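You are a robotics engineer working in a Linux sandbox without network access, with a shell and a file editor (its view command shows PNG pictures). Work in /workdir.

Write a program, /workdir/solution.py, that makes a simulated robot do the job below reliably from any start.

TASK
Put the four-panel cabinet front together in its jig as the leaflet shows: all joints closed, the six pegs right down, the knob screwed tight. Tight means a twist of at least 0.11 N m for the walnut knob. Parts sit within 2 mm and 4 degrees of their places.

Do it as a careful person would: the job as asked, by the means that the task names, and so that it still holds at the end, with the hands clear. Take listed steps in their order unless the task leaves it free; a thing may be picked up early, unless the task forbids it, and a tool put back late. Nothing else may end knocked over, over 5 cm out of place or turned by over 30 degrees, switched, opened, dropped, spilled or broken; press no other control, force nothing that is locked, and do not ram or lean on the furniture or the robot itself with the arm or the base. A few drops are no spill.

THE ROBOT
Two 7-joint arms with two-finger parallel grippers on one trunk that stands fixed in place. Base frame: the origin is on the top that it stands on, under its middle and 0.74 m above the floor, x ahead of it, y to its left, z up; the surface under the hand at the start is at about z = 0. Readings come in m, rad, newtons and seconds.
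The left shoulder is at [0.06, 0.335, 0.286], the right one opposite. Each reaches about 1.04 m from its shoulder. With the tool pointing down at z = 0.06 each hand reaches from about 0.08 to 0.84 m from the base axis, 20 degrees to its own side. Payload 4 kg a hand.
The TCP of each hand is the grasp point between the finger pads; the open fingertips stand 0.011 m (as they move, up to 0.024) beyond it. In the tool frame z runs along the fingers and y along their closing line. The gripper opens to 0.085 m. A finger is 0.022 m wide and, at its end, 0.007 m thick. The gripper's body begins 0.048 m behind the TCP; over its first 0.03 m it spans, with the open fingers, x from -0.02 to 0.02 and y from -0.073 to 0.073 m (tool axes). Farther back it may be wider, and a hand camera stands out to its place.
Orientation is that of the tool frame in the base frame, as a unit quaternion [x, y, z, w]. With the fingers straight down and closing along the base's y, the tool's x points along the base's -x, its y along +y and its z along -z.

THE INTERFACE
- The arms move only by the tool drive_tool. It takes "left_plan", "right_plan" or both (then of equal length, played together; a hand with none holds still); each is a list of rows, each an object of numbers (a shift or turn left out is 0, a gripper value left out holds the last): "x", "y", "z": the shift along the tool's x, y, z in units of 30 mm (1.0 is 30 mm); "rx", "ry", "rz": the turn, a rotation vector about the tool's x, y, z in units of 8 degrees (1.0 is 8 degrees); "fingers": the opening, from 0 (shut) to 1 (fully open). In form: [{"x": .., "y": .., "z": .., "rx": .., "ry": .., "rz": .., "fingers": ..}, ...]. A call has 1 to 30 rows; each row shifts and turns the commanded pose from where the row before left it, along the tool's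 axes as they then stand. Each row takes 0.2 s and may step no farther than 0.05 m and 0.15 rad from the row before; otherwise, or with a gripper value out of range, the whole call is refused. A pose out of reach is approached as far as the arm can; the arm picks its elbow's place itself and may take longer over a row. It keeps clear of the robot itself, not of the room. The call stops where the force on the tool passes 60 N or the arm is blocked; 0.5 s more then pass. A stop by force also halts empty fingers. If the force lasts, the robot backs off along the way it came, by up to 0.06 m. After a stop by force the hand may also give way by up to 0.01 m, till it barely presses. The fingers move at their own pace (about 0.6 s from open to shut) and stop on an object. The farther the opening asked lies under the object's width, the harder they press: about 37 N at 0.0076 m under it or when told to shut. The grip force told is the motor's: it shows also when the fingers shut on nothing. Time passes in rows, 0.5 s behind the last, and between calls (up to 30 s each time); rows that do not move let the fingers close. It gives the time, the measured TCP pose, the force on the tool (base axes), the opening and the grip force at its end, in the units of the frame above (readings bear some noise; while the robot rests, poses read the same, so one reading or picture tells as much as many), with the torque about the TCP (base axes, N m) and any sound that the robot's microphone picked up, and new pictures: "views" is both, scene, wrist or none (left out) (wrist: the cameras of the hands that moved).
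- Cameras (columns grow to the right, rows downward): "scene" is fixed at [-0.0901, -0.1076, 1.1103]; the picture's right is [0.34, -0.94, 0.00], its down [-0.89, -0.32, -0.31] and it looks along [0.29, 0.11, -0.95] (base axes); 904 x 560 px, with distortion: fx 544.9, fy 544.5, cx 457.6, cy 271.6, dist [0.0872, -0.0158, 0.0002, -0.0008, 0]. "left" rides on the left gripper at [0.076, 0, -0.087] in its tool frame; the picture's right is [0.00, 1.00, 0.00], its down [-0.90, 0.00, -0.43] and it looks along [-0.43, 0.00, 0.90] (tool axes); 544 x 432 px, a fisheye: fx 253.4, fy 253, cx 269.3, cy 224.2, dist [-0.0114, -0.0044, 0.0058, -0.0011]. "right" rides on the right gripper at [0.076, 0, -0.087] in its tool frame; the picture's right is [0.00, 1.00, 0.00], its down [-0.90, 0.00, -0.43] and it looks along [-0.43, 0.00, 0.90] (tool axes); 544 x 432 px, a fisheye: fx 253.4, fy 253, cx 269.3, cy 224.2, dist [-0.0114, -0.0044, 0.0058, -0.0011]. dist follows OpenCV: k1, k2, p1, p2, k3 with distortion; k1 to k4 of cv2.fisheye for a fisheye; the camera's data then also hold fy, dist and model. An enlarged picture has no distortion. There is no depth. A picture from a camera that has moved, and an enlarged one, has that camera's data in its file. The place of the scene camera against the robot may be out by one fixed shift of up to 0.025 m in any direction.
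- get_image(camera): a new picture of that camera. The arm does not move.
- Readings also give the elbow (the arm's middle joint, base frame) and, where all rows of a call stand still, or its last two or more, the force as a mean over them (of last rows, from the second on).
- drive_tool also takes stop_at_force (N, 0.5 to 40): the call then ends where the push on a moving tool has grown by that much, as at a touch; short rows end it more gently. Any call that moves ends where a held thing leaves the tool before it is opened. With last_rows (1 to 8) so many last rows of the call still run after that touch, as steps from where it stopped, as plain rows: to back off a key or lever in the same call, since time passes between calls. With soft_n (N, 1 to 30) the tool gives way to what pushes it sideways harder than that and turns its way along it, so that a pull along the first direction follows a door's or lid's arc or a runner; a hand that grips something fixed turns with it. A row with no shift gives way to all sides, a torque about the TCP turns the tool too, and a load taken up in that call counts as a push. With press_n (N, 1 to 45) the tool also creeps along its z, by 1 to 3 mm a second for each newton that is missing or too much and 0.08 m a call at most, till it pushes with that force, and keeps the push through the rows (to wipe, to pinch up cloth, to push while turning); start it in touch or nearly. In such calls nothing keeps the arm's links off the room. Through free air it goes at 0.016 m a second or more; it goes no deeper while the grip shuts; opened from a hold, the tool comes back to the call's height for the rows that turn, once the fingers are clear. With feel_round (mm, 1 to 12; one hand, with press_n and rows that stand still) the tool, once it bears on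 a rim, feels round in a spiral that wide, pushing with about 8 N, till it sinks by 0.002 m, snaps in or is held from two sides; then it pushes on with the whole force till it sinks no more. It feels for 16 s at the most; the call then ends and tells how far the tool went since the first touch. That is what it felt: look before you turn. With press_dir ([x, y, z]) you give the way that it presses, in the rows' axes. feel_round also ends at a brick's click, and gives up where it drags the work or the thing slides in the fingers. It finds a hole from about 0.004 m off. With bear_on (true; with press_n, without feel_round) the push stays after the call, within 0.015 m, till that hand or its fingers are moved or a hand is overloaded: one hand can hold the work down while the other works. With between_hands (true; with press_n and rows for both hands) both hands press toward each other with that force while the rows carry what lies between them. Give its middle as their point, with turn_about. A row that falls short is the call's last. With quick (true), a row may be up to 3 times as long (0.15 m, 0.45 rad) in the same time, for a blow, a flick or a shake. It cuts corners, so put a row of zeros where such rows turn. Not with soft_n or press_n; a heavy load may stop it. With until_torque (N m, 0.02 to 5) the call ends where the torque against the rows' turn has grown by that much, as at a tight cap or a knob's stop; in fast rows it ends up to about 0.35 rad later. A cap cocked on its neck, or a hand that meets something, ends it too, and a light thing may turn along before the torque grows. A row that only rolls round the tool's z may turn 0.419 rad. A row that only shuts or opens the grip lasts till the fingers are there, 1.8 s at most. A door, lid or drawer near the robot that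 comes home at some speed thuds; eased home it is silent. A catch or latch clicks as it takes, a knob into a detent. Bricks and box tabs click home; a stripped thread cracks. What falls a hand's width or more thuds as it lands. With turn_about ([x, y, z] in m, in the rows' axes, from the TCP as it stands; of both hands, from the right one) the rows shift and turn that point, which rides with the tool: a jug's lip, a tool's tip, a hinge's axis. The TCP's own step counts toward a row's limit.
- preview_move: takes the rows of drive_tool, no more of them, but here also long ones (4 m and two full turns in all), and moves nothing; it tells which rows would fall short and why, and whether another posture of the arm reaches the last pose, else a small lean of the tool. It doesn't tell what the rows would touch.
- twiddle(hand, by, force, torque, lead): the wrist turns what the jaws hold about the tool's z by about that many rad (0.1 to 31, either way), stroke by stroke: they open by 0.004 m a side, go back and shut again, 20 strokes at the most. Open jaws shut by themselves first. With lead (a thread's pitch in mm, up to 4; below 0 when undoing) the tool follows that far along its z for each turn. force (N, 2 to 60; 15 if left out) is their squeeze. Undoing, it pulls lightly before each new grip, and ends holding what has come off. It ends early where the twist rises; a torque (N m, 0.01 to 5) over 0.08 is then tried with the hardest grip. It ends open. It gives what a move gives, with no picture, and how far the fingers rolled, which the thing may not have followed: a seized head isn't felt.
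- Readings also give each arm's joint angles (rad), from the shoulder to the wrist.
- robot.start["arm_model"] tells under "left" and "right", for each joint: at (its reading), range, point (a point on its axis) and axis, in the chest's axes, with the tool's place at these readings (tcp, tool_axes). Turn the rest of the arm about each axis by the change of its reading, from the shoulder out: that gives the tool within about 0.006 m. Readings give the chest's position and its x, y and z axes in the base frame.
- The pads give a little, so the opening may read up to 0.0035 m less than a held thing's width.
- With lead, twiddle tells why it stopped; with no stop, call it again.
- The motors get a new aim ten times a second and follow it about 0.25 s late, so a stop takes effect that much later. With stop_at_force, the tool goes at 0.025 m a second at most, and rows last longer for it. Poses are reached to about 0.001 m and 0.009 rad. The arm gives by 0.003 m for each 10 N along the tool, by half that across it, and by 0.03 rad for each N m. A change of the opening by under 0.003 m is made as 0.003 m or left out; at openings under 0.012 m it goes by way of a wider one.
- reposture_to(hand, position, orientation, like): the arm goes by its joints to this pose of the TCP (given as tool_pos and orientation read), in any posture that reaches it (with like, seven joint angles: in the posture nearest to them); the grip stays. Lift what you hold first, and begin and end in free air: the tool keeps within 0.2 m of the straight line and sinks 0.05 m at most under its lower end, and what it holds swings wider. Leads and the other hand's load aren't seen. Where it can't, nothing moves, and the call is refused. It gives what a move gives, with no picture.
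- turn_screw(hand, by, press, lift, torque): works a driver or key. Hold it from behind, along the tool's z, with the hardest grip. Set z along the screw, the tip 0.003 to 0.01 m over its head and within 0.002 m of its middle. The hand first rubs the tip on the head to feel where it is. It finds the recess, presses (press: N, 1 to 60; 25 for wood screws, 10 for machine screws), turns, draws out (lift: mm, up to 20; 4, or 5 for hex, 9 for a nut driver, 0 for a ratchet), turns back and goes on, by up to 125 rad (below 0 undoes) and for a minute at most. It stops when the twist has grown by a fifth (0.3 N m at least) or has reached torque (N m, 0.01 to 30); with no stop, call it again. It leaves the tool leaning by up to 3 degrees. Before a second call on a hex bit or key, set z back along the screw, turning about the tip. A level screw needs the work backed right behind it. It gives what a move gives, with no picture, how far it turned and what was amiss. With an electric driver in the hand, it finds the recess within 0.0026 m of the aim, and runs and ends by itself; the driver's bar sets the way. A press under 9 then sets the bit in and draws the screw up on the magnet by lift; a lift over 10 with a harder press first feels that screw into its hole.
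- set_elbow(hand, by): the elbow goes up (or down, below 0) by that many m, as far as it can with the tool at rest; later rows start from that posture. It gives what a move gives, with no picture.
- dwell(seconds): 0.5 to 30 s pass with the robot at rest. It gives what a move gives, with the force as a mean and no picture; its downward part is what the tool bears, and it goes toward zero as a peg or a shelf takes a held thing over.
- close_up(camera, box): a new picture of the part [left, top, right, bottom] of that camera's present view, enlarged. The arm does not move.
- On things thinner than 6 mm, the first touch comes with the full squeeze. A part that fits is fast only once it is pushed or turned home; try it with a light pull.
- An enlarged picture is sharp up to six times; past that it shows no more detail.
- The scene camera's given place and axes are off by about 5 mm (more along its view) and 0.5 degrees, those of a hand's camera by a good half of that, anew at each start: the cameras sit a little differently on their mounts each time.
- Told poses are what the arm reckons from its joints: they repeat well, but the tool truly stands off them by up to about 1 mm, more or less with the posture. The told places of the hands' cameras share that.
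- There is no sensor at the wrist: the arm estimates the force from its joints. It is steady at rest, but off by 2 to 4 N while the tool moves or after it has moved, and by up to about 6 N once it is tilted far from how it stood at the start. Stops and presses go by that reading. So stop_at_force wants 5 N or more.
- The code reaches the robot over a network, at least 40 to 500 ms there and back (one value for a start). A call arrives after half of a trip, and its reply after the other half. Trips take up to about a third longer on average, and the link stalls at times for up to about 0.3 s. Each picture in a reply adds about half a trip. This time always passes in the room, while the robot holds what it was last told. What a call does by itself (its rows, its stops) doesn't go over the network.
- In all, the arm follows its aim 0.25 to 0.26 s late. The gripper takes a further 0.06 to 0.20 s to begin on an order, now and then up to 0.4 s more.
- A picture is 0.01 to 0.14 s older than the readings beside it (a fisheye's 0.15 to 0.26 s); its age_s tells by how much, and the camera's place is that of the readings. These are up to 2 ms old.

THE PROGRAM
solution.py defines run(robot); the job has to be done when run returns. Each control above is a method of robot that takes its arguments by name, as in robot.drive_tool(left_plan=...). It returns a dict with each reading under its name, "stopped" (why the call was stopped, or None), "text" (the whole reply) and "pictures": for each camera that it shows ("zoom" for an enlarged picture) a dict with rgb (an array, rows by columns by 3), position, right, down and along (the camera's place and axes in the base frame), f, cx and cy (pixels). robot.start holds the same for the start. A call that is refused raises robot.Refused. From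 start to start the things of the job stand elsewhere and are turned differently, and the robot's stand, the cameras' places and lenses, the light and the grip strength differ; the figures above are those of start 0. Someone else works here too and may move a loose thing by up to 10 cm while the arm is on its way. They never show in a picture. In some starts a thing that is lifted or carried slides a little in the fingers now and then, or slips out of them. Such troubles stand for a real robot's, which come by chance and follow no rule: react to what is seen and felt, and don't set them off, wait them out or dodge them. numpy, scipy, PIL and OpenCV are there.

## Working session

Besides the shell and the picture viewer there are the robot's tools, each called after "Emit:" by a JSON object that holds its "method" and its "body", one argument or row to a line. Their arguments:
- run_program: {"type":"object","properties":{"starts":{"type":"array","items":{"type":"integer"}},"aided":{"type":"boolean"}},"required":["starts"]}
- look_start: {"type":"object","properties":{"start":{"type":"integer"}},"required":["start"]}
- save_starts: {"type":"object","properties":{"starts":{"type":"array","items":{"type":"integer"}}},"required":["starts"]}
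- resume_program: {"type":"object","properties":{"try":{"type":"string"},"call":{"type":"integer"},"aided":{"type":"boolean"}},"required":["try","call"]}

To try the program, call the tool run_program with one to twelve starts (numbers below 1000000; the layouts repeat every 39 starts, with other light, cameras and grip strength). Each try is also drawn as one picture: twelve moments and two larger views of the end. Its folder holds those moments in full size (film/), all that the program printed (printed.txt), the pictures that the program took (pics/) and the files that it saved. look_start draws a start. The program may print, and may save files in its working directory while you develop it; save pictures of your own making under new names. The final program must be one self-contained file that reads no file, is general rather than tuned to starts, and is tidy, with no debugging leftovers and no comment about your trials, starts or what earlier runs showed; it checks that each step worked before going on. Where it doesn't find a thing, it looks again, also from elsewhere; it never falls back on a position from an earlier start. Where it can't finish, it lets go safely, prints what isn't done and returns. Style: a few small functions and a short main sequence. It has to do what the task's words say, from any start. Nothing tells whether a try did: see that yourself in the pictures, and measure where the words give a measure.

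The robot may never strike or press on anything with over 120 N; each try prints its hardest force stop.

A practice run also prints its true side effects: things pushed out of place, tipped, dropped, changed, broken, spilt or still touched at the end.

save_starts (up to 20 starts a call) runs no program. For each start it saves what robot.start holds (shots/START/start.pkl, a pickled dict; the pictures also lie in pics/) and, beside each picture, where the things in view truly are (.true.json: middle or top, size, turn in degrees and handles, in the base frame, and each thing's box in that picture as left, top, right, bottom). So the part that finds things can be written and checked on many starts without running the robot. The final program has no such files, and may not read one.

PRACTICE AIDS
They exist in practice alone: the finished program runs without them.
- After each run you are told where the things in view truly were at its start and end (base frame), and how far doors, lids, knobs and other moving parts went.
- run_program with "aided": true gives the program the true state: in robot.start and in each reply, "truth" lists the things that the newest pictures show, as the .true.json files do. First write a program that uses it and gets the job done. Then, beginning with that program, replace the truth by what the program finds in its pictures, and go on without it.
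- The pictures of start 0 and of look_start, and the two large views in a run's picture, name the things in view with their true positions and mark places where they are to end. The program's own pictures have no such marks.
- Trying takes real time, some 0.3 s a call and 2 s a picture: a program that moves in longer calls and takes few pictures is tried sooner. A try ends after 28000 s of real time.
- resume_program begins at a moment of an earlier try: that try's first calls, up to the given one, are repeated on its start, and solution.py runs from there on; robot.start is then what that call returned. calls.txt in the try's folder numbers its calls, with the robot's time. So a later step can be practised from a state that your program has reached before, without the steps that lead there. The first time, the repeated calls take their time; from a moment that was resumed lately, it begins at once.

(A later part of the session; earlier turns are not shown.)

```bash
cd /workdir && cat src/d_find.py src/e_measure.py
```

```text
# ---------------------------------------------------------------- finding things on the bench

MAP_X, MAP_Y, MAP_STEP = (-30, 750), (-840, 750), 3.
MATERIAL = {'jig': 'dark', 'rack': 'dark', 'stile': 'pine', 'rail': 'pine', 'muntin': 'pine', 'panel': 'walnut', 'knob': 'walnut'}
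LEAFLET_MARKS = [((15, 72), (-168, -86), -1), ((30, 70), (-8, 60), -1), ((12, 70), (-74, -40), 1),
                 ((12, 72), (-204, -180), 1), ((55, 80), (72, 95), 1), ((0, 6), (-170, 60), 1)]


def soft(value, width):
    return np.clip(value / width, -1, 1)


def material_maps(bench, views, height=17.):
    """For each material a map of the bench: 1 where it lies, -1 where it does not, 0 where nothing was seen."""
    points, total, weights = grid(pose(), MAP_X, MAP_Y, height, MAP_STEP), 0, 1e-30
    for view in views:
        eye, seen = view.camera[:3, 3], view.sees(points)
        if bench.jig:
            seen &= ~crossed(eye, points, bench.room()[1:]) & (carry(inv(bench.jig.frame), points)[..., 1] < 595)
        colours, ranges, glare = view.colours(points), norm(points - eye, axis=-1), view.rgb(points).max(0) > 243
        top = np.median(colours[:, seen & ~glare & (colours[0] > np.percentile(colours[0, seen & ~glare], 70) - .4)], axis=1)
        weight = seen * np.where(glare, .03, 1) * (eye[2] / ranges) ** 6 / ranges ** 2
        total, weights, view.arm.tint = total + weight * (colours - top[:, None, None]), weights + weight, top[1]
    bright, warm, green = (cv2.GaussianBlur(layer, (0, 0), .6) for layer in total / weights)
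    wood, walnut = soft(warm - .11, .06), soft(-green - .015 - (bright + .1) / 30, .015)
    maps = {'pine': np.minimum(wood, -walnut), 'walnut': np.minimum(wood, walnut),
            'dark': soft(2 * np.maximum(warm - .1, 0) - np.minimum(warm, 0) - bright - 1, .2)}
    return {name: (layer * (weights > 1e-20)).astype(np.float32) for name, layer in maps.items()}


def footprint(kind, points, margin=0.):
    """Which points, given in a part's frame, lie in its outline from above."""
    x, y = points[..., 0], points[..., 1]
    if kind == 'knob':
        return np.hypot(x, y) < 14 + margin
    return np.any([(x > a - margin) & (x < b + margin) & (y > c - margin) & (y < d + margin)
                   for (a, b), (c, d), _ in SHAPES[kind]], axis=0)


def covered(part, margin=0.):
    return footprint(part.kind, grid(inv(part.frame), MAP_X, MAP_Y, 0, MAP_STEP), margin)


def best_match(layer, kind):
    """The place on a map that looks most like the outline of this kind of thing, and how much (1 at best)."""
    reach = MAP_STEP * ((np.hypot(*np.abs(SHAPES[kind]).max((0, 2))[:2]) + 12) // MAP_STEP)
    best = -1, None
    yaws = {'knob': [0], 'jig': range(-12, 13, 2), 'stile': range(0, 180, 2), 'rack': range(0, 180, 2)}
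    for yaw in yaws.get(kind, range(0, 180, 4)):
        points = grid(pose(yaw=-yaw), (-reach, reach), (-reach, reach), 0, MAP_STEP)
        inner, outer = footprint(kind, points), footprint(kind, points, 11) & ~footprint(kind, points, 2)
        scores = cv2.filter2D(layer, -1, (inner / inner.sum() - outer / outer.sum()) / 2, borderType=cv2.BORDER_CONSTANT)
        _, score, _, (column, row) = cv2.minMaxLoc(scores)
        if score > best[0]:
            best = score, pose(MAP_X[0] + row * MAP_STEP, MAP_Y[0] + column * MAP_STEP, 0, yaw)
    return best


def find_jig(bench, views):
    """Finds the jig roughly in the hands' first pictures, or else from farther back."""
    for arm in bench.arms + [None]:
        score, frame = best_match(material_maps(bench, views)['dark'], 'jig')
        if score > .5:
            return Part('jig', frame)
        if arm:
            arm.drive(straight(arm.aim, pose(-60, 0, 50) @ arm.aim))
            views.append(look(bench, arm))
    raise Trouble('the jig is not to be seen')


def find_leaflet(bench, views):
    """The plane of the leaflet that leans behind the jig, found by the two dark drawings at its foot."""
    patches = [(grid(pose(), up, across, 0, 8).reshape(-1, 3), sign) for up, across, sign in LEAFLET_MARKS]
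    marks, signs = np.vstack([p for p, _ in patches]), np.concatenate([[sign] * len(p) for p, sign in patches])
    best = np.array([226., 0, 0])
    for steps in ([0], range(-200, 201, 10), [0]), (range(-24, 25, 8), (-8, 0, 8), range(-9, 10, 3)):
        guesses = best + list(itertools.product(*steps))
        frames = [bench.jig.frame @ pose(x, y, 7, yaw, -60) for x, y, yaw in guesses]
        points, scores = np.array([carry(frame, marks) for frame in frames]), 0
        for view in views:
            bright, seen = view.colours(points)[0], view.sees(points)
            scores = scores + np.sum(soft(bright - np.log(np.percentile(view.picture['rgb'], 80)) + .4, .25) * signs * seen, axis=1)
        best = guesses[np.argmax(scores)]
    return frames[np.argmax(scores)]


def ground(bench, part, place):
    """The height of what the part would lie on at this place: the bench, the jig or another part."""
    boxes = [b for other in [bench.jig] + bench.parts if other is not part and other.kind in MATERIAL and other.frame is not None for b in other.boxes()]
    return max([0] + [frame[2, 3] + half[2] for frame, half in boxes if np.all(np.abs(carry(inv(frame), place))[:2] < half[:2] + 5)])


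def find_parts(bench, views, wanted, least=.55):
    """Seeks the wanted parts, then others that are plainly no longer where they were. False if a wanted one is not found."""
    maps = material_maps(bench, views)
    others = [part for part in bench.parts if part.kind in MATERIAL and part not in wanted]
    sought = wanted + [part for part in others if not part.fitted and maps[MATERIAL[part.kind]][covered(part)].mean() < -.2]
    maps['dark'][covered(bench.jig, 5)] = -1
    for part in [part for part in others if part not in sought] + sought:
        if part in sought:
            score, frame = best_match(maps[MATERIAL[part.kind]], part.kind)
            if score > (least if part in wanted else .75):
                part.frame, part.name = pose(z=ground(bench, part, frame[:3, 3])) @ frame, ''
            elif part in wanted:
                return False
        for material in MATERIAL[part.kind], 'dark':
            maps[material][covered(part, 5)] = -.5 if part.fitted else -1
    return True


def looks(bench, arm, stations, points=None):
    """Pictures with the hand's camera at or over each of the stations (x, y, z, yaw) that it can get to."""
    for x, y, z, yaw in stations:
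        tool = next((t for t in (camera_at((x, y, z + up), yaw) for up in (0, 60)) if reachable(bench, arm, t)), None)
        if tool is not None:
            travel(bench, arm, tool)
            yield look(bench, arm, points)


def survey(bench, arm, shift=0.):
    """Pictures of the arm's half of the bench."""
    y = bench.jig.frame[1, 3]
    stations = [(x + shift, y + arm.side * (out - shift), 370, 180) for x, out in ((600, 360), (350, 360), (290, 60))]
    return list(looks(bench, arm, stations))


def screw_sightings(view, jig, reach=20):
    """The jig's screws that a picture shows, each as (number, its line of sight in the camera's frame)."""
    radii = norm(grid(pose(), (-6, 6), (-6, 6), 0, .25), axis=-1)
    ring = cv2.GaussianBlur(((radii > 1.6) & (radii < 3.6)).astype(np.float32), (0, 0), 2)
    for number, screw in enumerate(SCREWS):
        points = grid(jig @ pose(*screw), (-reach - 6, reach + 6), (-reach - 6, reach + 6), 0, .25)
        scores = cv2.matchTemplate(view.rgb(points).mean(0), ring, cv2.TM_CCOEFF_NORMED)
        _, score, _, (column, row) = cv2.minMaxLoc(scores)
        patch = points[row:row + 49:24, column:column + 49:24]
        if score > .6 and view.sees(patch).all():
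            yield number, carry(inv(view.camera), patch[1, 1])


def calibrate(bench, arm):
    """Finds how the hand's camera truly sits, and where the jig is, from the jig's screws seen from several sides."""
    jig, sightings = bench.jig.frame, []
    stations = [(10, -20, 290, 270), (30, -30, 220, 225), (90, -130, 300, 180), (0, 0, 200, 180),
                (90, 130, 300, 180), (30, 30, 220, 135), (10, 20, 290, 90)]
    stations = [(*carry(jig, (x, y * arm.side, z)), yaw * arm.side) for x, y, z, yaw in stations]
    for view in looks(bench, arm, stations, carry(jig, SCREWS * [1.1, 1.05, 1])):
        sightings += [(view.tool, *sighting) for sighting in screw_sightings(view, jig)]
    if len(sightings) < 12:
        raise Trouble("the jig's screws are not to be seen")

    def misses(guess):
        mount, screws = arm.mount @ rigid(guess[:3], guess[3:6] / 100), carry(jig @ pose(*guess[6:]), SCREWS)
        seen = [(carry(inv(tool @ mount), screws[number]), line) for tool, number, line in sightings]
        return np.r_[np.ravel([(point - line * point[2] / line[2])[:2] for point, line in seen]), guess[:3] / 5, guess[3:6] * 2, guess[8] * 3]

    found = least_squares(misses, np.zeros(10), loss='soft_l1', f_scale=.3).x
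    arm.mount = arm.mount @ rigid(found[:3], found[3:6] / 100)
    arm.jig = bench.jig.frame = jig @ pose(*found[6:])


# ---------------------------------------------------------------- measuring a part from close by

def circle(x, y, z, radius, sense):
    """Edge points round a circle, as rows of (x, y, z, normal x, normal y)."""
    angles = np.linspace(0, 2 * np.pi, 24, endpoint=False)
    return [(x + radius * c, y + radius * s, z, sense * c, sense * s) for c, s in zip(np.cos(angles), np.sin(angles))]


def outline(kind):
    """Edge points round a part's top faces, their normals pointing off the wood."""
    if kind in ROUND:
        return np.array(circle(0, 0, 25, 13.9, 1) if kind == 'knob' else circle(0, 0, 40, 4, 1))
    edges = []
    for (_, length), (_, width), (_, top) in SHAPES[kind]:
        for sign in (-1, 1):
            edges += [(x, sign * width, top, 0, sign) for x in np.linspace(2 - length, length - 2, 36)]
            edges += [(sign * length, y, top, sign, 0) for y in np.linspace(1.5 - width, width - 1.5, 14)]
    return np.array(edges)


def visible_edges(bench, view, part):
    """The edge points that stand free in the picture, with a last column: 1 if something dark lies behind them."""
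    eye, edges = view.camera[:3, 3], outline(part.kind)
    beside = carry(part.frame, edges[:, :3] + np.c_[1.5 * edges[:, 3:], np.zeros(len(edges))])
    behind = eye + (beside - eye) * eye[2] / (eye[2] - beside[:, 2:])
    board, *blocks = bench.jig.boxes()
    others = [b for other in bench.parts if other is not part and other.kind not in ('rack', 'peg', 'fallen peg') for b in other.boxes()]
    if part.kind in ROUND:
        free = np.sum((carry(inv(part.frame), eye) - edges[:, :3])[:, :2] * edges[:, 3:], axis=1) < 5
    else:
        free = ~crossed(eye, behind, part.boxes() + others + blocks)
    dark = crossed(eye, behind, [board]) & (part.kind not in ROUND)
    edges = np.c_[edges, dark][free]
    if part.name or part.kind == 'rail':
        holes = np.array([(*edge, 1) for hole in HOLES.get(part.kind, []) for edge in circle(*hole, 4.5, -1)]).reshape(-1, 6)
        edges = np.vstack([edges, holes[~crossed(eye, carry(part.frame, holes[:, :3] + [0, 0, .5]), part.boxes() + others)]])
    points = carry(part.frame, edges[:, :3])
    glare = view.rgb(around(points, 2)).min((0, 2)) > 228
    return edges[view.sees(around(points, 3)).all(1) & ~crossed(eye, points, bench.room()[1:]) & ~glare]


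def contrasts(view, frames, edges, gap, warmth=0.):
    """For each frame and edge point, how much more like wood the picture is just inside the edge than just outside."""
    steps = np.c_[gap * edges[:, 3:5], np.zeros(len(edges))]
    sides = []
    for points in (edges[:, :3] - steps, edges[:, :3] + steps):
        red, _, blue = view.rgb(points @ frames[:, :3, :3].transpose(0, 2, 1) + frames[:, None, :3, 3])
        sides.append(np.where(edges[:, 5], red / 3, np.clip(red - blue * np.exp(view.arm.tint + warmth), -5, 35)))
    return sides[0] - sides[1]


def measure(bench, view, part, reach=12.):
    """Moves the part's frame to where the picture shows its edges. False, and no change, if they are not there."""
    before, warmth = part.frame, .3 * ('peg' in part.kind)
    for step, count in ((reach / 6, 6), (.7, 3), (.2, 4)):
        edges = visible_edges(bench, view, part)
        if len(edges) < 8:
            part.frame = before
            return False
        middle = edges[:, :2].mean(0)
        turns = np.arange(-3, 4) * np.degrees(step / np.ptp(edges[:, 0]) * 2) if np.ptp(edges[:, 0]) > 30 else [0]
        moves = np.array(list(itertools.product(*[np.arange(-count, count + 1) * step] * 2, turns)))
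        frames = part.frame @ np.array([pose(*middle + (x, y), 0, yaw) for x, y, yaw in moves]) @ pose(*-middle)
        scores = contrasts(view, frames, edges, max(step, .5), warmth).mean(1) - norm(moves, axis=1) / step * .01
        part.frame = frames[np.argmax(scores)]
    clear = contrasts(view, part.frame[None], edges, 1.2, warmth)[0] > 6
    groups = np.abs(edges[:, 3]) > .7, np.abs(edges[:, 4]) > .7
    hollow = part.kind == 'peg' and view.colours(grid(part.frame, (-2, 2), (-2, 2), 41, 1))[1].mean() < view.arm.tint + .4
    if clear.mean() > .55 and all(clear[group].mean() > .55 for group in groups if group.sum() > 5) and not hollow:
        return True
    part.frame = before
    return False


def find_hole(view, place, reach=4.):
    """Where the picture shows the rim of the peg hole that should be near the place, and how clearly (about 1 if it is there)."""
    offsets = grid(pose(), (-reach, reach), (-reach, reach), 0, .15).reshape(-1, 3)
    rim = np.array([(*edge, 1) for edge in circle(0, 0, 0, 4.5, -1)])
    scores = contrasts(view, np.array([pose(*place + offset) for offset in offsets]), rim, .6).mean(1)
    return place + offsets[np.argmax(scores)], scores.max() / 45


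def find_stud(view, place):
    """Where the picture is brassiest near the place of the stud's foot, and by how much (about 1 if the stud is there)."""
    points = grid(pose(*place), (-8, 8), (-8, 8), 4, .25)
    warm = cv2.GaussianBlur(view.colours(points)[1], (0, 0), 2)
    warm -= np.median(warm)
    return points[warm >= warm.max() / 2].mean(0) - [0, 0, 4], warm.max()


def look_down_on(bench, part, margin=16.):
    """A picture of the part from above, or None."""
    eyes = [(x, y, z) for z in (260, 340) for y in (0, 80, -80) for x in (0, 60, -60)]
    return look_at(bench, part.corners(), carry(part.frame, eyes), margin)


def shows_groove(view, face):
    """Whether a dark band runs along a face 20 mm wide, given as a frame on its edge."""
    bright = np.median(view.colours(grid(face, (-38, 38), (0, 20), 0, .5))[0], axis=0)
    print('BAND', bright[32:38].mean() - bright[19:27].mean())  # dev
    return bright[32:38].mean() - bright[19:27].mean() > .2


def stile_marks(bench, stile):
    """Turns the stile's frame so that y points to its holes' side, and tells how much its top shows of a brass stud."""
    view = look_down_on(bench, stile)
    if view is None or not measure(bench, view, stile):
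        raise Lost(stile, 'is not where it was seen')
    sides = [stile.frame, stile.frame @ pose(yaw=180)]
    stile.frame = min(sides, key=lambda frame: sum(view.colours(grid(frame @ pose(*hole), (-2, 2), (-2, 2), 0, .5))[0].mean()
                                                   for hole in HOLES['stile']))
    return find_stud(view, carry(stile.frame, STUD))[1]


def is_grooved(bench, rail, side):
    """Whether a dark band runs along that side face of a rail, or None if no camera can see it."""
    eyes = [(x, side * y, z) for y, z in ((170, 190), (210, 260), (130, 220)) for x in (0, 90, -90, 170, -170)]
    view = look_at(bench, rail.corners(), carry(rail.frame, eyes))
    if view is None:
        return None
    if not measure(bench, view, rail):
        raise Lost(rail, 'is not where it was seen')
    return shows_groove(view, rail.frame @ rigid((0, 16 * side, 0), (np.pi / 2, 0, 0)))


def orange_patch(bench, peg, reach):
    """The points of the largest orange patch, other pegs and the stud aside, round the peg's frame, and where they are seen from."""
    view, points = look_down_on(bench, peg, reach), grid(peg.frame, (-reach, reach), (-reach, reach), 4, 1.)
    if view is None:
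        return [], None
    known = [part.frame @ pose(*STUD) if part.name == 'knob stile' else part.frame
             for part in bench.parts if part is not peg and (part.kind == 'peg' or part.name == 'knob stile')]
    eye, hiding = view.camera[:3, 3], bench.room()[1:] + [box(frame, (-8, 8), (-8, 8), (0, 46)) for frame in known]
    orange = cv2.GaussianBlur(view.colours(points)[1], (0, 0), 1.2) > view.arm.tint + .48
    _, labels = cv2.connectedComponents((orange & view.sees(points) & ~crossed(eye, points, hiding)).astype(np.uint8))
    return points[labels == 1 + np.argmax(np.bincount(labels.ravel(), minlength=2)[1:])], eye


def find_stray_peg(bench, peg):
    """Goes over the bench, from the peg's last place outwards, and looks closely at what is orange: does it lie or stand?"""
    last, tiles = peg.frame[:3, 3], grid(bench.jig.frame, (-130, 130), (-520, 520), 0, 260).reshape(-1, 3)
    for place in [last, *sorted(tiles, key=lambda tile: norm(tile - last))]:
        for reach, area in (150, 10), (45, 28):
            peg.kind, peg.frame = 'peg', pose(*place[:2], ground(bench, peg, place))
            patch, eye = orange_patch(bench, peg, reach)
            print('PATCH', reach, len(patch))  # dev
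            if len(patch) < area:
                break
            place = patch.mean(0)
        else:
            middle, (length, width), yaw = cv2.minAreaRect(patch[:, :2].astype(np.float32))
            print('RECT', middle, length, width, yaw)  # dev
            if max(length, width) > 33:
                peg.kind = 'fallen peg'
            else:
                middle += (eye[:2] - middle) * 17 / (eye[2] - place[2])
            peg.frame, peg.doubts = pose(*middle, ground(bench, peg, place), yaw + 90 * (width > length)), 2
            return
    raise Trouble('a peg is not to be found')


def find_pegs(bench):
    """Looks which of the rack's sockets hold a peg, and seeks the loose pegs that are not there."""
    rack = bench.named('rack')
    view = look_down_on(bench, rack, None)
    if view:
        find_parts(bench, [view], [rack])
        view = look(bench, view.arm, carry(rack.frame, [(-100, 0, 50), (100, 0, 50)]))
    sockets = [Part('peg', rack.frame @ pose(x, 0, 8)) for x in np.arange(-87.5, 88, 35)]
    standing = [peg.frame for peg in sockets if view is None or measure(bench, view, peg)]
    for peg in sorted(bench.loose('peg', 'fallen peg'), key=lambda peg: norm(peg.frame[:3, 3] - rack.frame[:3, 3])):
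        peg.name = ''
        if standing and peg.doubts != 2:
            peg.kind, peg.frame = 'peg', standing.pop()
        else:
            find_stray_peg(bench, peg)


def identify(bench):
    """Tells the stiles apart, and the rails, and which of their sides are grooved, with no more looks than that takes."""
    stiles = [part for part in bench.parts if part.kind == 'stile' and not part.name]
    for stile, _ in sorted(((stile, stile_marks(bench, stile)) for stile in stiles), key=lambda pair: pair[1]):
        stile.name = 'knob stile' if any(part.name == 'plain stile' for part in bench.parts) else 'plain stile'
    rails = [part for part in bench.parts if part.kind == 'rail']
    sides = {'middle rail': [(1, -1)], 'end rail': [(1,)], '': [(1, -1), (1,), (-1,)]}
    cases = [case for case in itertools.product(*(sides[rail.name] for rail in rails)) if sum(map(len, case)) == 4]
    for (number, rail), side in itertools.product(enumerate(rails), (1, -1)):
        if len({side in case[number] for case in cases}) > 1:
            grooved = is_grooved(bench, rail, side)
            cases = [case for case in cases if grooved in (None, side in case[number])]
    if len(cases) > 1:
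        raise Trouble("the rails' grooves are not to be seen")
    for rail, grooved in zip(rails, cases[0]):
        rail.name, rail.frame = ('end rail', 'middle rail')[len(grooved) - 1], rail.frame @ pose(yaw=180 * (grooved[0] < 0))
```

```bash
cd /workdir && cat src/f_handle.py src/f_recover.py
```

```text
# ---------------------------------------------------------------- taking and setting down

@dataclass(eq=False)
class Hold:
    """How an arm works on a part: the tool's pose in the part's frame, and the opening that it comes down with."""
    arm: Arm
    grip: np.ndarray
    opening: float


def width_of(part):
    return 2. * SHAPES[part.kind][0][1][1]


def grip_pose(width, along, tip, yaw, tilt):
    """The tool's pose in a part's frame with the fingers' lowest corner at the height tip."""
    return pose(along, 0, tip + 11 * abs(np.sin(np.radians(tilt))), yaw, tilt) @ DOWN @ pose(z=-finger_reach(width))


def grips(part, tilts=TILTS, alongs=()):
    """The ways to take a part, each as (cost, grip, opening)."""
    alongs = alongs or {'stile': (0, 30, -30, 70, -70, 105, -105), 'rail': (0, 20, -20, 38, -38), 'muntin': (0, 25, -25),
                        'panel': (0, 28, -28), 'fallen peg': (8, -8)}.get(part.kind, (0,))
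    tips = {'stile': {3.5: 0, 13.5: 5}, 'rail': {4: 0, 12: .1}, 'muntin': {3.5: 0, 13.5: 5}, 'panel': {3.5: 0}, 'peg': {27: 0},
            'knob': {11: 0}, 'fallen stile': {17: 0, 23: .1}, 'fallen rail': {17: 0, 23: .1}, 'fallen muntin': {14: 0}}.get(part.kind, {.5: 0})
    yaws, width = range(0, 360, 30) if part.kind in ROUND else (0, 180), width_of(part)
    return [(abs(along) / 35 + abs(tilt) / 12 + (tilt < -20) + tips[tip] - play / 10, grip_pose(width, along, tip, yaw, tilt), width + play)
            for along in alongs for tip in tips for yaw in yaws for tilt in tilts for play in (10, 22)[:max(part.doubts, 1)]]


def approach(tool):
    """The poses that lead down to a grip: hovering, just above it, and at it."""
    return [pose(z=26) @ tool @ pose(z=-74), pose(z=26) @ tool, tool]


def course(hold, frames):
    """The poses of a hand that comes down at the first of the frames, goes through them and leaves from the last."""
    tools = [frame @ hold.grip for frame in frames]
    return approach(tools[0]) + (tools[1:] + approach(tools[-1])[1::-1] if tools[1:] else [])


def can_do(bench, part, hold, frames):
    """Whether the hand can come down on the part at the first of the frames and go with it through the others."""
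    above, *work = course(hold, frames)
    boxes, balls = bench.things(but=part), hand_balls(hold.opening)
    fits = all(np.all(box_gaps(np.c_[carry(tool, balls[:, :3]), balls[:, 3]], boxes + bench.room()) > balls[:, 3] / 4) for tool in work[1:len(frames) + 1])
    return fits and reachable(bench, hold.arm, above, work, hold.opening, boxes)


def holds(bench, choices, frames):
    """The chosen grips with either arm, each as (cost of work at these frames, hold), the cheapest first; none that failed twice."""
    costed = [(cost + sum(awkwardness(bench, arm, frame @ grip) for frame in frames), Hold(arm, grip, opening))
              for cost, grip, opening in choices for arm in bench.arms]
    return sorted((pair for pair in costed if pair[0] < 190), key=lambda pair: pair[0])


def plan_work(bench, part, choices, frames):
    """The cheapest hold that goes with the part through the frames."""
    for _, hold in holds(bench, choices, frames[-1:]):
        if can_do(bench, part, hold, frames):
            return hold
    raise Trouble(f'no hand can get at the {part.kind}')


def plan_carry(bench, part, goals, tilts=TILTS):
    """The cheapest (cost, hold, goal) that takes the part to one of the goals, or None."""
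    choices = [(cost + awkwardness(bench, hold.arm, goal @ hold.grip), hold, goal)
               for cost, hold in holds(bench, grips(part, tilts), [part.frame]) for goal in goals]
    can_take = functools.cache(lambda hold: can_do(bench, part, hold, [part.frame]))
    return next(((cost, hold, goal) for cost, hold, goal in sorted(choices, key=lambda choice: choice[0])
                 if cost < 190 and can_take(hold) and can_do(bench, part, hold, [goal])), None)


def gaps_round(bench, part, frame, boxes=()):
    """The gaps that points round the foot of the part, lying at this frame, would have to the room and the boxes, or all else."""
    boxes = (boxes or bench.things(but=part)) + bench.room()[1:] + [box(pose(*arm.shoulder[:2]), (-45, 45), (-45, 45), (0, 300)) for arm in bench.arms]
    edge = carry(frame, outline(part.kind)[:, :3] * [1, 1, 0] + [0, 0, 6])
    return box_gaps(np.c_[edge, np.zeros(len(edge))], boxes)


def free_spots(bench, part):
    """Frames on the bare bench where the part could lie for a while, the nearest to the jig first."""
    spots = grid(bench.jig.frame, (-200, 300), (-520, 520), 0, 40).reshape(-1, 3)
    for spot in sorted(spots, key=lambda spot: norm(spot - bench.jig.frame[:3, 3])):
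        yield from (frame for frame in (pose(*spot[:2], 0, yaw) for yaw in range(0, 360, 45)) if gaps_round(bench, part, frame).min() > 25)


def takes(bench, part, frame):
    """The holds that can take the part if it lies at this frame, the cheapest first."""
    return (hold for _, hold in holds(bench, grips(part), [frame]) if can_do(bench, part, hold, [frame]))


def plan_detour(bench, part, goals, tilts=TILTS):
    """A (hold, spot) that takes the part to a spot from which another hold takes it to one of the goals."""
    possible = list(itertools.islice(takes(bench, part, part.frame), 4))
    for spot in free_spots(bench, part) if possible else ():
        hold = next((hold for hold in possible if can_do(bench, part, hold, [spot])), None)
        before, part.frame = part.frame, spot
        onward = hold and plan_carry(bench, part, goals, tilts[:1])
        part.frame = before
        if onward:
            return hold, spot
    return None


def touches(part, height, alongs=(0,)):
    """The ways to set the lowest point of the shut fingers at a height over a part's middle line, each as (cost, grip, opening)."""
    return [(abs(along) / 20 + abs(tilt) / 12, pose(along, 0, height, yaw, tilt) @ DOWN @ pose(9 * np.sign(tilt), 0, -finger_reach(0)), 0)
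            for along in alongs for yaw in range(0, 360, 30) for tilt in TILTS]


def plan_drag(bench, part):
    """A (hold, frame): fingertips on the part's top that draw it to where a hand can grip it, past nothing that has to stay put."""
    def crowding(track, boxes=()):
        return [np.sum(gaps_round(bench, part, frame, boxes) < 5) for frame in track]

    length, _, top = np.max(SHAPES[part.kind], (0, 2))
    firm = [b for other in [bench.jig] + bench.parts if other.fitted or other.kind in ('jig', 'rack') for b in other.boxes()]
    tracks = [[pose(*carry(pose(yaw=yaw), (share * distance, 0, 0))) @ part.frame for share in (0, .1, .4, .7, 1)]
              for distance in (25, 45, 70, 120) for yaw in range(0, 360, 30)]
    tracks = [track for track in tracks if max(np.diff(crowding(track, firm))) <= 0]
    for track in sorted(tracks, key=lambda track: sum(crowding(track)) - min(gaps_round(bench, part, track[-1]).min(), 40)):
        if all(any(takes(bench, part, frame)) for frame in track[3:]):
            for _, hold in holds(bench, touches(part, top + 2, (0, length / 2, -length / 2)), [part.frame]):
                if can_do(bench, part, hold, [part.frame, track[-1]]):
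                    return hold, track[-1]
    raise Trouble(f'no hand can get at the {part.kind}')


def hover(bench, part, hold, frames):
    """Brings the hand over the first of the frames, ready for work at them."""
    above, *work = course(hold, frames)
    try:
        travel(bench, hold.arm, above, work, hold.opening, bench.things(but=part))
    except Trouble:
        hold.arm.mishaps += [frame @ hold.grip for frame in frames]
        raise


def check_place(bench, arm, part):
    """Measures the part from where the hand hovers; one that may lean is left to the fingers to confirm."""
    if not (measure(bench, look(bench, arm, part.corners()), part) or part.doubts > 1 or part.kind == 'fallen knob'):
        raise Lost(part, 'is not where it was thought to be')


def come_down(part, hold):
    """Takes the hovering hand down to the part."""
    arm, (_, above, at) = hold.arm, approach(part.frame @ hold.grip)
    if not (arm.drive(straight(arm.aim, above), hold.opening) and norm(between(above, arm.measured)[0]) < 6 and arm.feel(at)):
        arm.mishaps.append(at)
        raise Lost(part, 'or something else was in the way of the fingers')


def take(part, hold):
    """Comes down on the part and shuts the fingers on it; one that may lean can be of another width."""
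    arm = hold.arm
    come_down(part, hold)
    arm.set_fingers(0)
    less, more = (width_of(part) / 2, 7) if part.doubts > 1 else (4, 2)
    if not -less < arm.opening - width_of(part) < more:
        raise Lost(part, 'was not between the fingers')
    part.doubts = 0


def let_go(arm, opening):
    """Opens the fingers so far, takes the hand up from its work, and opens it wide."""
    way_up = approach(arm.aim)[1::-1]
    for _ in range(2):
        if arm.drive([arm.aim] + straight(arm.aim, *way_up), opening, opening, opening, 85):
            return


def go(arm, *stations):
    if not arm.drive(straight(arm.aim, *stations, step=25)) or arm.opening < 3:
        raise Trouble(f'the {arm.name} arm was stopped: {arm.reply["stopped"]}')


def set_down(part, hold, goal):
    """Lowers the part, which is held over the goal, and lets it go."""
    go(hold.arm, pose(z=22) @ goal @ hold.grip)
    hold.arm.feel(goal @ hold.grip, force=15)
    part.frame = goal
    let_go(hold.arm, hold.opening)


def set_aside(bench, part, hold):
    """Puts the held part back, or else on a free spot of the bench."""
    go(hold.arm, pose(z=max(150 - hold.arm.aim[2, 3], 0)) @ hold.arm.aim)
    for spot in itertools.chain([part.frame], free_spots(bench, part)):
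        if can_do(bench, part, hold, [spot]):
            hover(bench, part, hold, [spot])
            return set_down(part, hold, spot)


def check_held(part, arm):
    """A part that has slipped out of the fingers is to be sought under the hand."""
    if arm.opening < width_of(part) - 5 or 'left the tool' in (arm.reply['stopped'] or ''):
        part.frame = pose(*arm.measured[:2, 3])
        raise Lost(part, 'slipped out of the fingers')


@contextlib.contextmanager
def carrying(bench, part, hold):
    """Watches over a part in the air, and sets it aside after trouble."""
    arm, (length, width, height) = hold.arm, np.max(SHAPES[part.kind], (0, 2))
    middles = [(x, 0, height / 2) for x in np.linspace(width - length, length - width, int(length / 12) + 1)]
    arm.load = [(*middle, min(width, 16)) for middle in carry(inv(hold.grip), middles)]
    try:
        yield
    except Trouble:
        check_held(part, arm)
        with contextlib.suppress(Trouble):
            set_aside(bench, part, hold)
        check_held(part, arm)
        raise
    finally:
        arm.load = []


def bring(bench, part, hold, goal):
    """Takes the part from where it lies and holds it high over the goal."""
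    hover(bench, part, hold, [part.frame])
    check_place(bench, hold.arm, part)
    take(part, hold)
    part.seat = None
    with carrying(bench, part, hold):
        go(hold.arm, *approach(hold.arm.aim)[1::-1])
        hover(bench, part, hold, [goal])


def shift(bench, part, hold, goal):
    """Takes the part from where it lies and sets it down at the goal."""
    bring(bench, part, hold, goal)
    with carrying(bench, part, hold):
        set_down(part, hold, goal)


def drag(bench, part):
    """Draws the part along under the fingertips, feeling for its top, as it may lean; it has to be found again after that."""
    part.doubts = 0
    hold, end = plan_drag(bench, part)
    arm, step = hold.arm, (end - part.frame)[:2, 3]
    hover(bench, part, hold, [part.frame, end])
    measure(bench, look(bench, arm, part.corners()), part)
    arm.set_fingers(0)
    arm.feel(*approach(pose(z=-7) @ part.frame @ hold.grip)[1:], force=10)
    arm.drive(straight(arm.aim, pose(*step) @ arm.aim, step=6), press_n=12, press_dir=(-arm.aim[2, :3]).tolist())
    arm.aim = arm.measured
    let_go(arm, 0)
    part.frame, part.seat = end, None
    raise Lost(part, 'had to be drawn clear')


def plan_fetch(bench, part, goals, tilts=TILTS):
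    """The (hold, goal) that carries the part to one of the goals, after moving it to a better spot if that is needed."""
    plan = plan_carry(bench, part, goals, tilts)
    if plan is None:
        detour = plan_detour(bench, part, goals, tilts)
        if detour is None:
            drag(bench, part)
        shift(bench, part, *detour)
        plan = plan_carry(bench, part, goals, tilts)
    if plan is None:
        raise Trouble(f'no hand can carry the {part.kind} to its place')
    return plan[1:]


def handiest(bench, parts, goals):
    """Of parts that are alike, one that is on its way or has gone astray, or else the easiest to carry to the goals."""
    begun = [part for part in parts if part.seat] + [part for part in parts if part.doubts]
    return begun[0] if begun else min(parts, key=lambda part: (plan_carry(bench, part, goals) or [np.inf])[0])


# ---------------------------------------------------------------- what has fallen or was moved

def find_on_top(bench, views, part, height=53.):
    """Seeks a part on top of the work: at that height all pictures have to show its wood, and not only that of the work behind."""
    material, points = MATERIAL[part.kind], grid(pose(), MAP_X, MAP_Y, height, MAP_STEP)
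    layers = np.array([material_maps(bench, [view], height)[material] for view in views])
    hull, over_jig = np.where(layers == 0, 1, layers).min(0), covered(bench.jig, 30)
    alike = [b for other in bench.parts if other.fitted and MATERIAL.get(other.kind) == material for b in other.boxes()]
    behind = [crossed(view.camera[:3, 3], 2 * points[over_jig] - view.camera[:3, 3], alike) for view in views]
    hull[over_jig] *= np.where(np.all(behind | (layers[:, over_jig] == 0), axis=0) & (hull[over_jig] > 0), 0, 1)
    score, frame = best_match(np.where(over_jig, hull, -1), part.kind)
    print('ONTOP', score, frame[:2, 3], yaw_of(frame))  # dev
    if score > .4:
        part.frame, part.name = pose(z=ground(bench, part, frame[:3, 3])) @ frame, ''
    return score > .4


def relocate(bench, part):
    """Seeks a part that is not where it was thought to be: near that place, over the whole bench, on the work, at last half hidden."""
    place = part.frame[:3, 3]
    near = look_at(bench, place[None], [place + (x, y, 340) for x, y in ((0, 0), (80, 0), (80, 100), (80, -100))], None)
    views = [near] if near else []
    for shift in 0, 50:
        if views and find_parts(bench, views, [part]):
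            return
        views += [view for arm in bench.arms for view in survey(bench, arm, shift)]
    if find_parts(bench, views, [part]) or find_on_top(bench, views, part):
        return
    if not any(find_parts(bench, views[:count], [part], least) for least in (.35, .25) for count in (1, None)):
        raise Lost(part, 'is not to be found')


def knob_has_fallen(view, knob):
    """Whether the picture shows the knob's foot beside its head, or its screw hole; its frame gets x from foot to head."""
    points = grid(pose(*knob.frame[:3, 3]), (-30, 30), (-30, 30), 15, .5)
    bright, warm, _ = view.colours(points)
    wood = cv2.GaussianBlur(warm, (0, 0), 2) > view.arm.tint + .1
    out = norm(points - points[60, 60], axis=-1)
    depth = cv2.distanceTransform((wood | (out < 7)).astype(np.uint8), cv2.DIST_L2, 5) * (out < 9)
    head = points[depth > depth.max() - 4].mean(0)
    out = norm(points - head, axis=-1)
    foot = points[wood & (out > 16.5) & (out < 22)]
    print('KNOBFOOT', len(foot), np.median(bright[out < 1.5]) - np.median(bright[out < 7]))  # dev
    if 80 < len(foot) < 400:
        x, y, _ = head - foot.mean(0)
        knob.frame = pose(*head[:2], knob.frame[2, 3], np.degrees(np.arctan2(y, x))) @ pose(-4)
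        return True
    return np.median(bright[out < 1.5]) < np.median(bright[out < 7]) - .3


def lies_on_side(bench, view, part, flat):
    """Whether the picture shows the part in its fallen shape; a muntin has that outline anyway, and then a groove on top."""
    if part.kind == 'fallen knob':
        return knob_has_fallen(view, part)
    if part.kind == 'fallen muntin':
        return measure(bench, view, part) and shows_groove(view, part.frame @ pose(0, -10, 22))
    return part.kind in SHAPES and not flat and measure(bench, view, part)


def lies_face_down(view, part):
    """Whether a panel shows no end of its raised field, or a stile no peg holes. The other parts have no face."""
    if part.kind == 'panel':
        ends = np.array([view.colours(grid(part.frame, (x - 3.5, x + 3.5), (-8, 8), 17, .5))[0].mean(1) for x in (-30.5, 30.5)])
        print('FACE', np.abs(ends[:, 3:] - ends[:, :-3]).max())  # dev
        return np.abs(ends[:, 3:] - ends[:, :-3]).max() < .12
    if part.kind == 'stile':
        bright = np.reshape([view.colours(grid(part.frame, (x - 11, x + 11), (-11, 11), 20, .5))[0] for x in (-114, 0, 114)], (3, -1))
        print('FACE', np.median(bright, axis=1) - np.percentile(bright, 5, axis=1))  # dev
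        return np.median(np.median(bright, axis=1) - np.percentile(bright, 5, axis=1)) < .3
    return False


def lies_free(bench, part):
    return part.frame[2, 3] <= BOARD + 1 and gaps_round(bench, part, part.frame).min() > 3


def lay_aside(bench, part, spots, tilts=TILTS):
    """Takes the part to one of a choice of the spots."""
    shift(bench, part, *plan_fetch(bench, part, list(itertools.islice(spots, 0, 500, 11)), tilts))


def meeting(part, arm, angle):
    """A part's frame in the air before the trunk, rolled by half the angle so that the arm has it from its own side."""
    return rigid(MEETINGS[angle], (-arm.side * np.radians(angle / 2), 0, 0)) @ pose(z=-np.max(SHAPES[part.kind], (0, 2))[2] / 2)


def withdraw(hold):
    arm = hold.arm
    arm.drive([arm.aim] * 3 + straight(arm.aim, arm.aim @ pose(z=-90), step=25), hold.opening)


def take_over(bench, part, arm):
    """Grips, by its free end, a part that the other hand holds out; returns the hold."""
    for _, grip, opening in sorted(grips(part, alongs=(28, -28)), key=lambda choice: choice[0]):
        tool = part.frame @ grip
        with contextlib.suppress(NoWay):
            move(bench, arm, tool @ pose(z=-80), [tool], opening)
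            arm.set_fingers(opening)
            if arm.feel(tool):
                arm.set_fingers(0)
            if abs(arm.opening - width_of(part)) < 4:
                return Hold(arm, grip, opening)
            withdraw(Hold(arm, grip, opening))
            break
    raise Trouble(f'the {arm.name} hand could not take the {part.kind} over')


def hand_over(bench, part, angle):
    """Turns a part about its length by passing it from hand to hand, and lays it down; one that may lean or is ill to get at is only laid aside."""
    choices = ((hold, meeting(part, hold.arm, angle) @ pose(yaw=yaw))
               for _, hold in holds(bench, grips(part, alongs=(28, -28)), [part.frame]) if can_do(bench, part, hold, [part.frame]) for yaw in (0, 180))
    giver, goal = next(((hold, goal) for hold, goal in choices if can_do(bench, part, hold, [goal])), (None, None))
    if giver is None or not lies_free(bench, part):
        return lay_aside(bench, part, free_spots(bench, part))
    turned, arm = Part(part.kind.split()[-1], doubts=2), bench.other(giver.arm)
    turned.frame = meeting(turned, arm, angle)
    bring(bench, part, giver, goal)
    with carrying(bench, part, giver):
        go(giver.arm, goal @ giver.grip)
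        taker = take_over(bench, turned, arm)
    withdraw(giver)
    part.kind = turned.kind
    part.frame = next((spot for spot in free_spots(bench, part) if can_do(bench, part, taker, [spot])), part.frame)
    with carrying(bench, part, taker):
        hover(bench, part, taker, [part.frame])
        return set_down(part, taker, part.frame)


def set_right(bench, view, part, flat):
    """Works on a part that has fallen over, that leans or that was missed twice. False if there is no need."""
    kind, part.kind = part.kind, 'fallen ' + part.kind
    try:
        fallen = lies_on_side(bench, view, part, flat)
        if fallen and kind == 'knob':
            lay_aside(bench, part, (spot @ pose(0, 0, 15, 0, -78) @ pose(z=-15) for spot in free_spots(bench, part)), (39, -39))
        elif fallen:
            hand_over(bench, part, 90)
    finally:
        part.kind = kind
    if fallen:
        return True
    part.doubts += not flat
    propped = kind == 'stile' and lies_free(bench, part)  # by its stud, if it is not flat
    if (flat or propped) and lies_face_down(view, part):
        hand_over(bench, part, 180)
    elif part.doubts > 4:
        drag(bench, part)
    elif part.doubts > 1:
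        find_parts(bench, [look(bench, view.arm)], [part])
        lay_aside(bench, part, free_spots(bench, part))
    else:
        return False
    return True


def recover(bench, part):
    """Finds a lost part again and, unless it is well on its way home, sees to it that it lies flat and free."""
    in_front = part.fitted or part.name == 'set peg' or on_stud(bench, part)
    if in_front and (front_has_moved(bench) or part.fitted):
        return push_front(bench)
    part.doubts += 1
    if 'peg' in part.kind:
        return find_pegs(bench)
    for _ in range(5):
        relocate(bench, part)
        view = look_down_on(bench, part)
        flat = view and measure(bench, view, part)
        on_its_way = on_stud(bench, part) or part.seat and progress(bench, part) > part.seat.entry + 15
        if not view or on_its_way or not set_right(bench, view, part, flat):
            return None
        print('SET RIGHT', part.kind)  # dev
        part.doubts = 1
    raise Lost(part, 'does not lie right')
```

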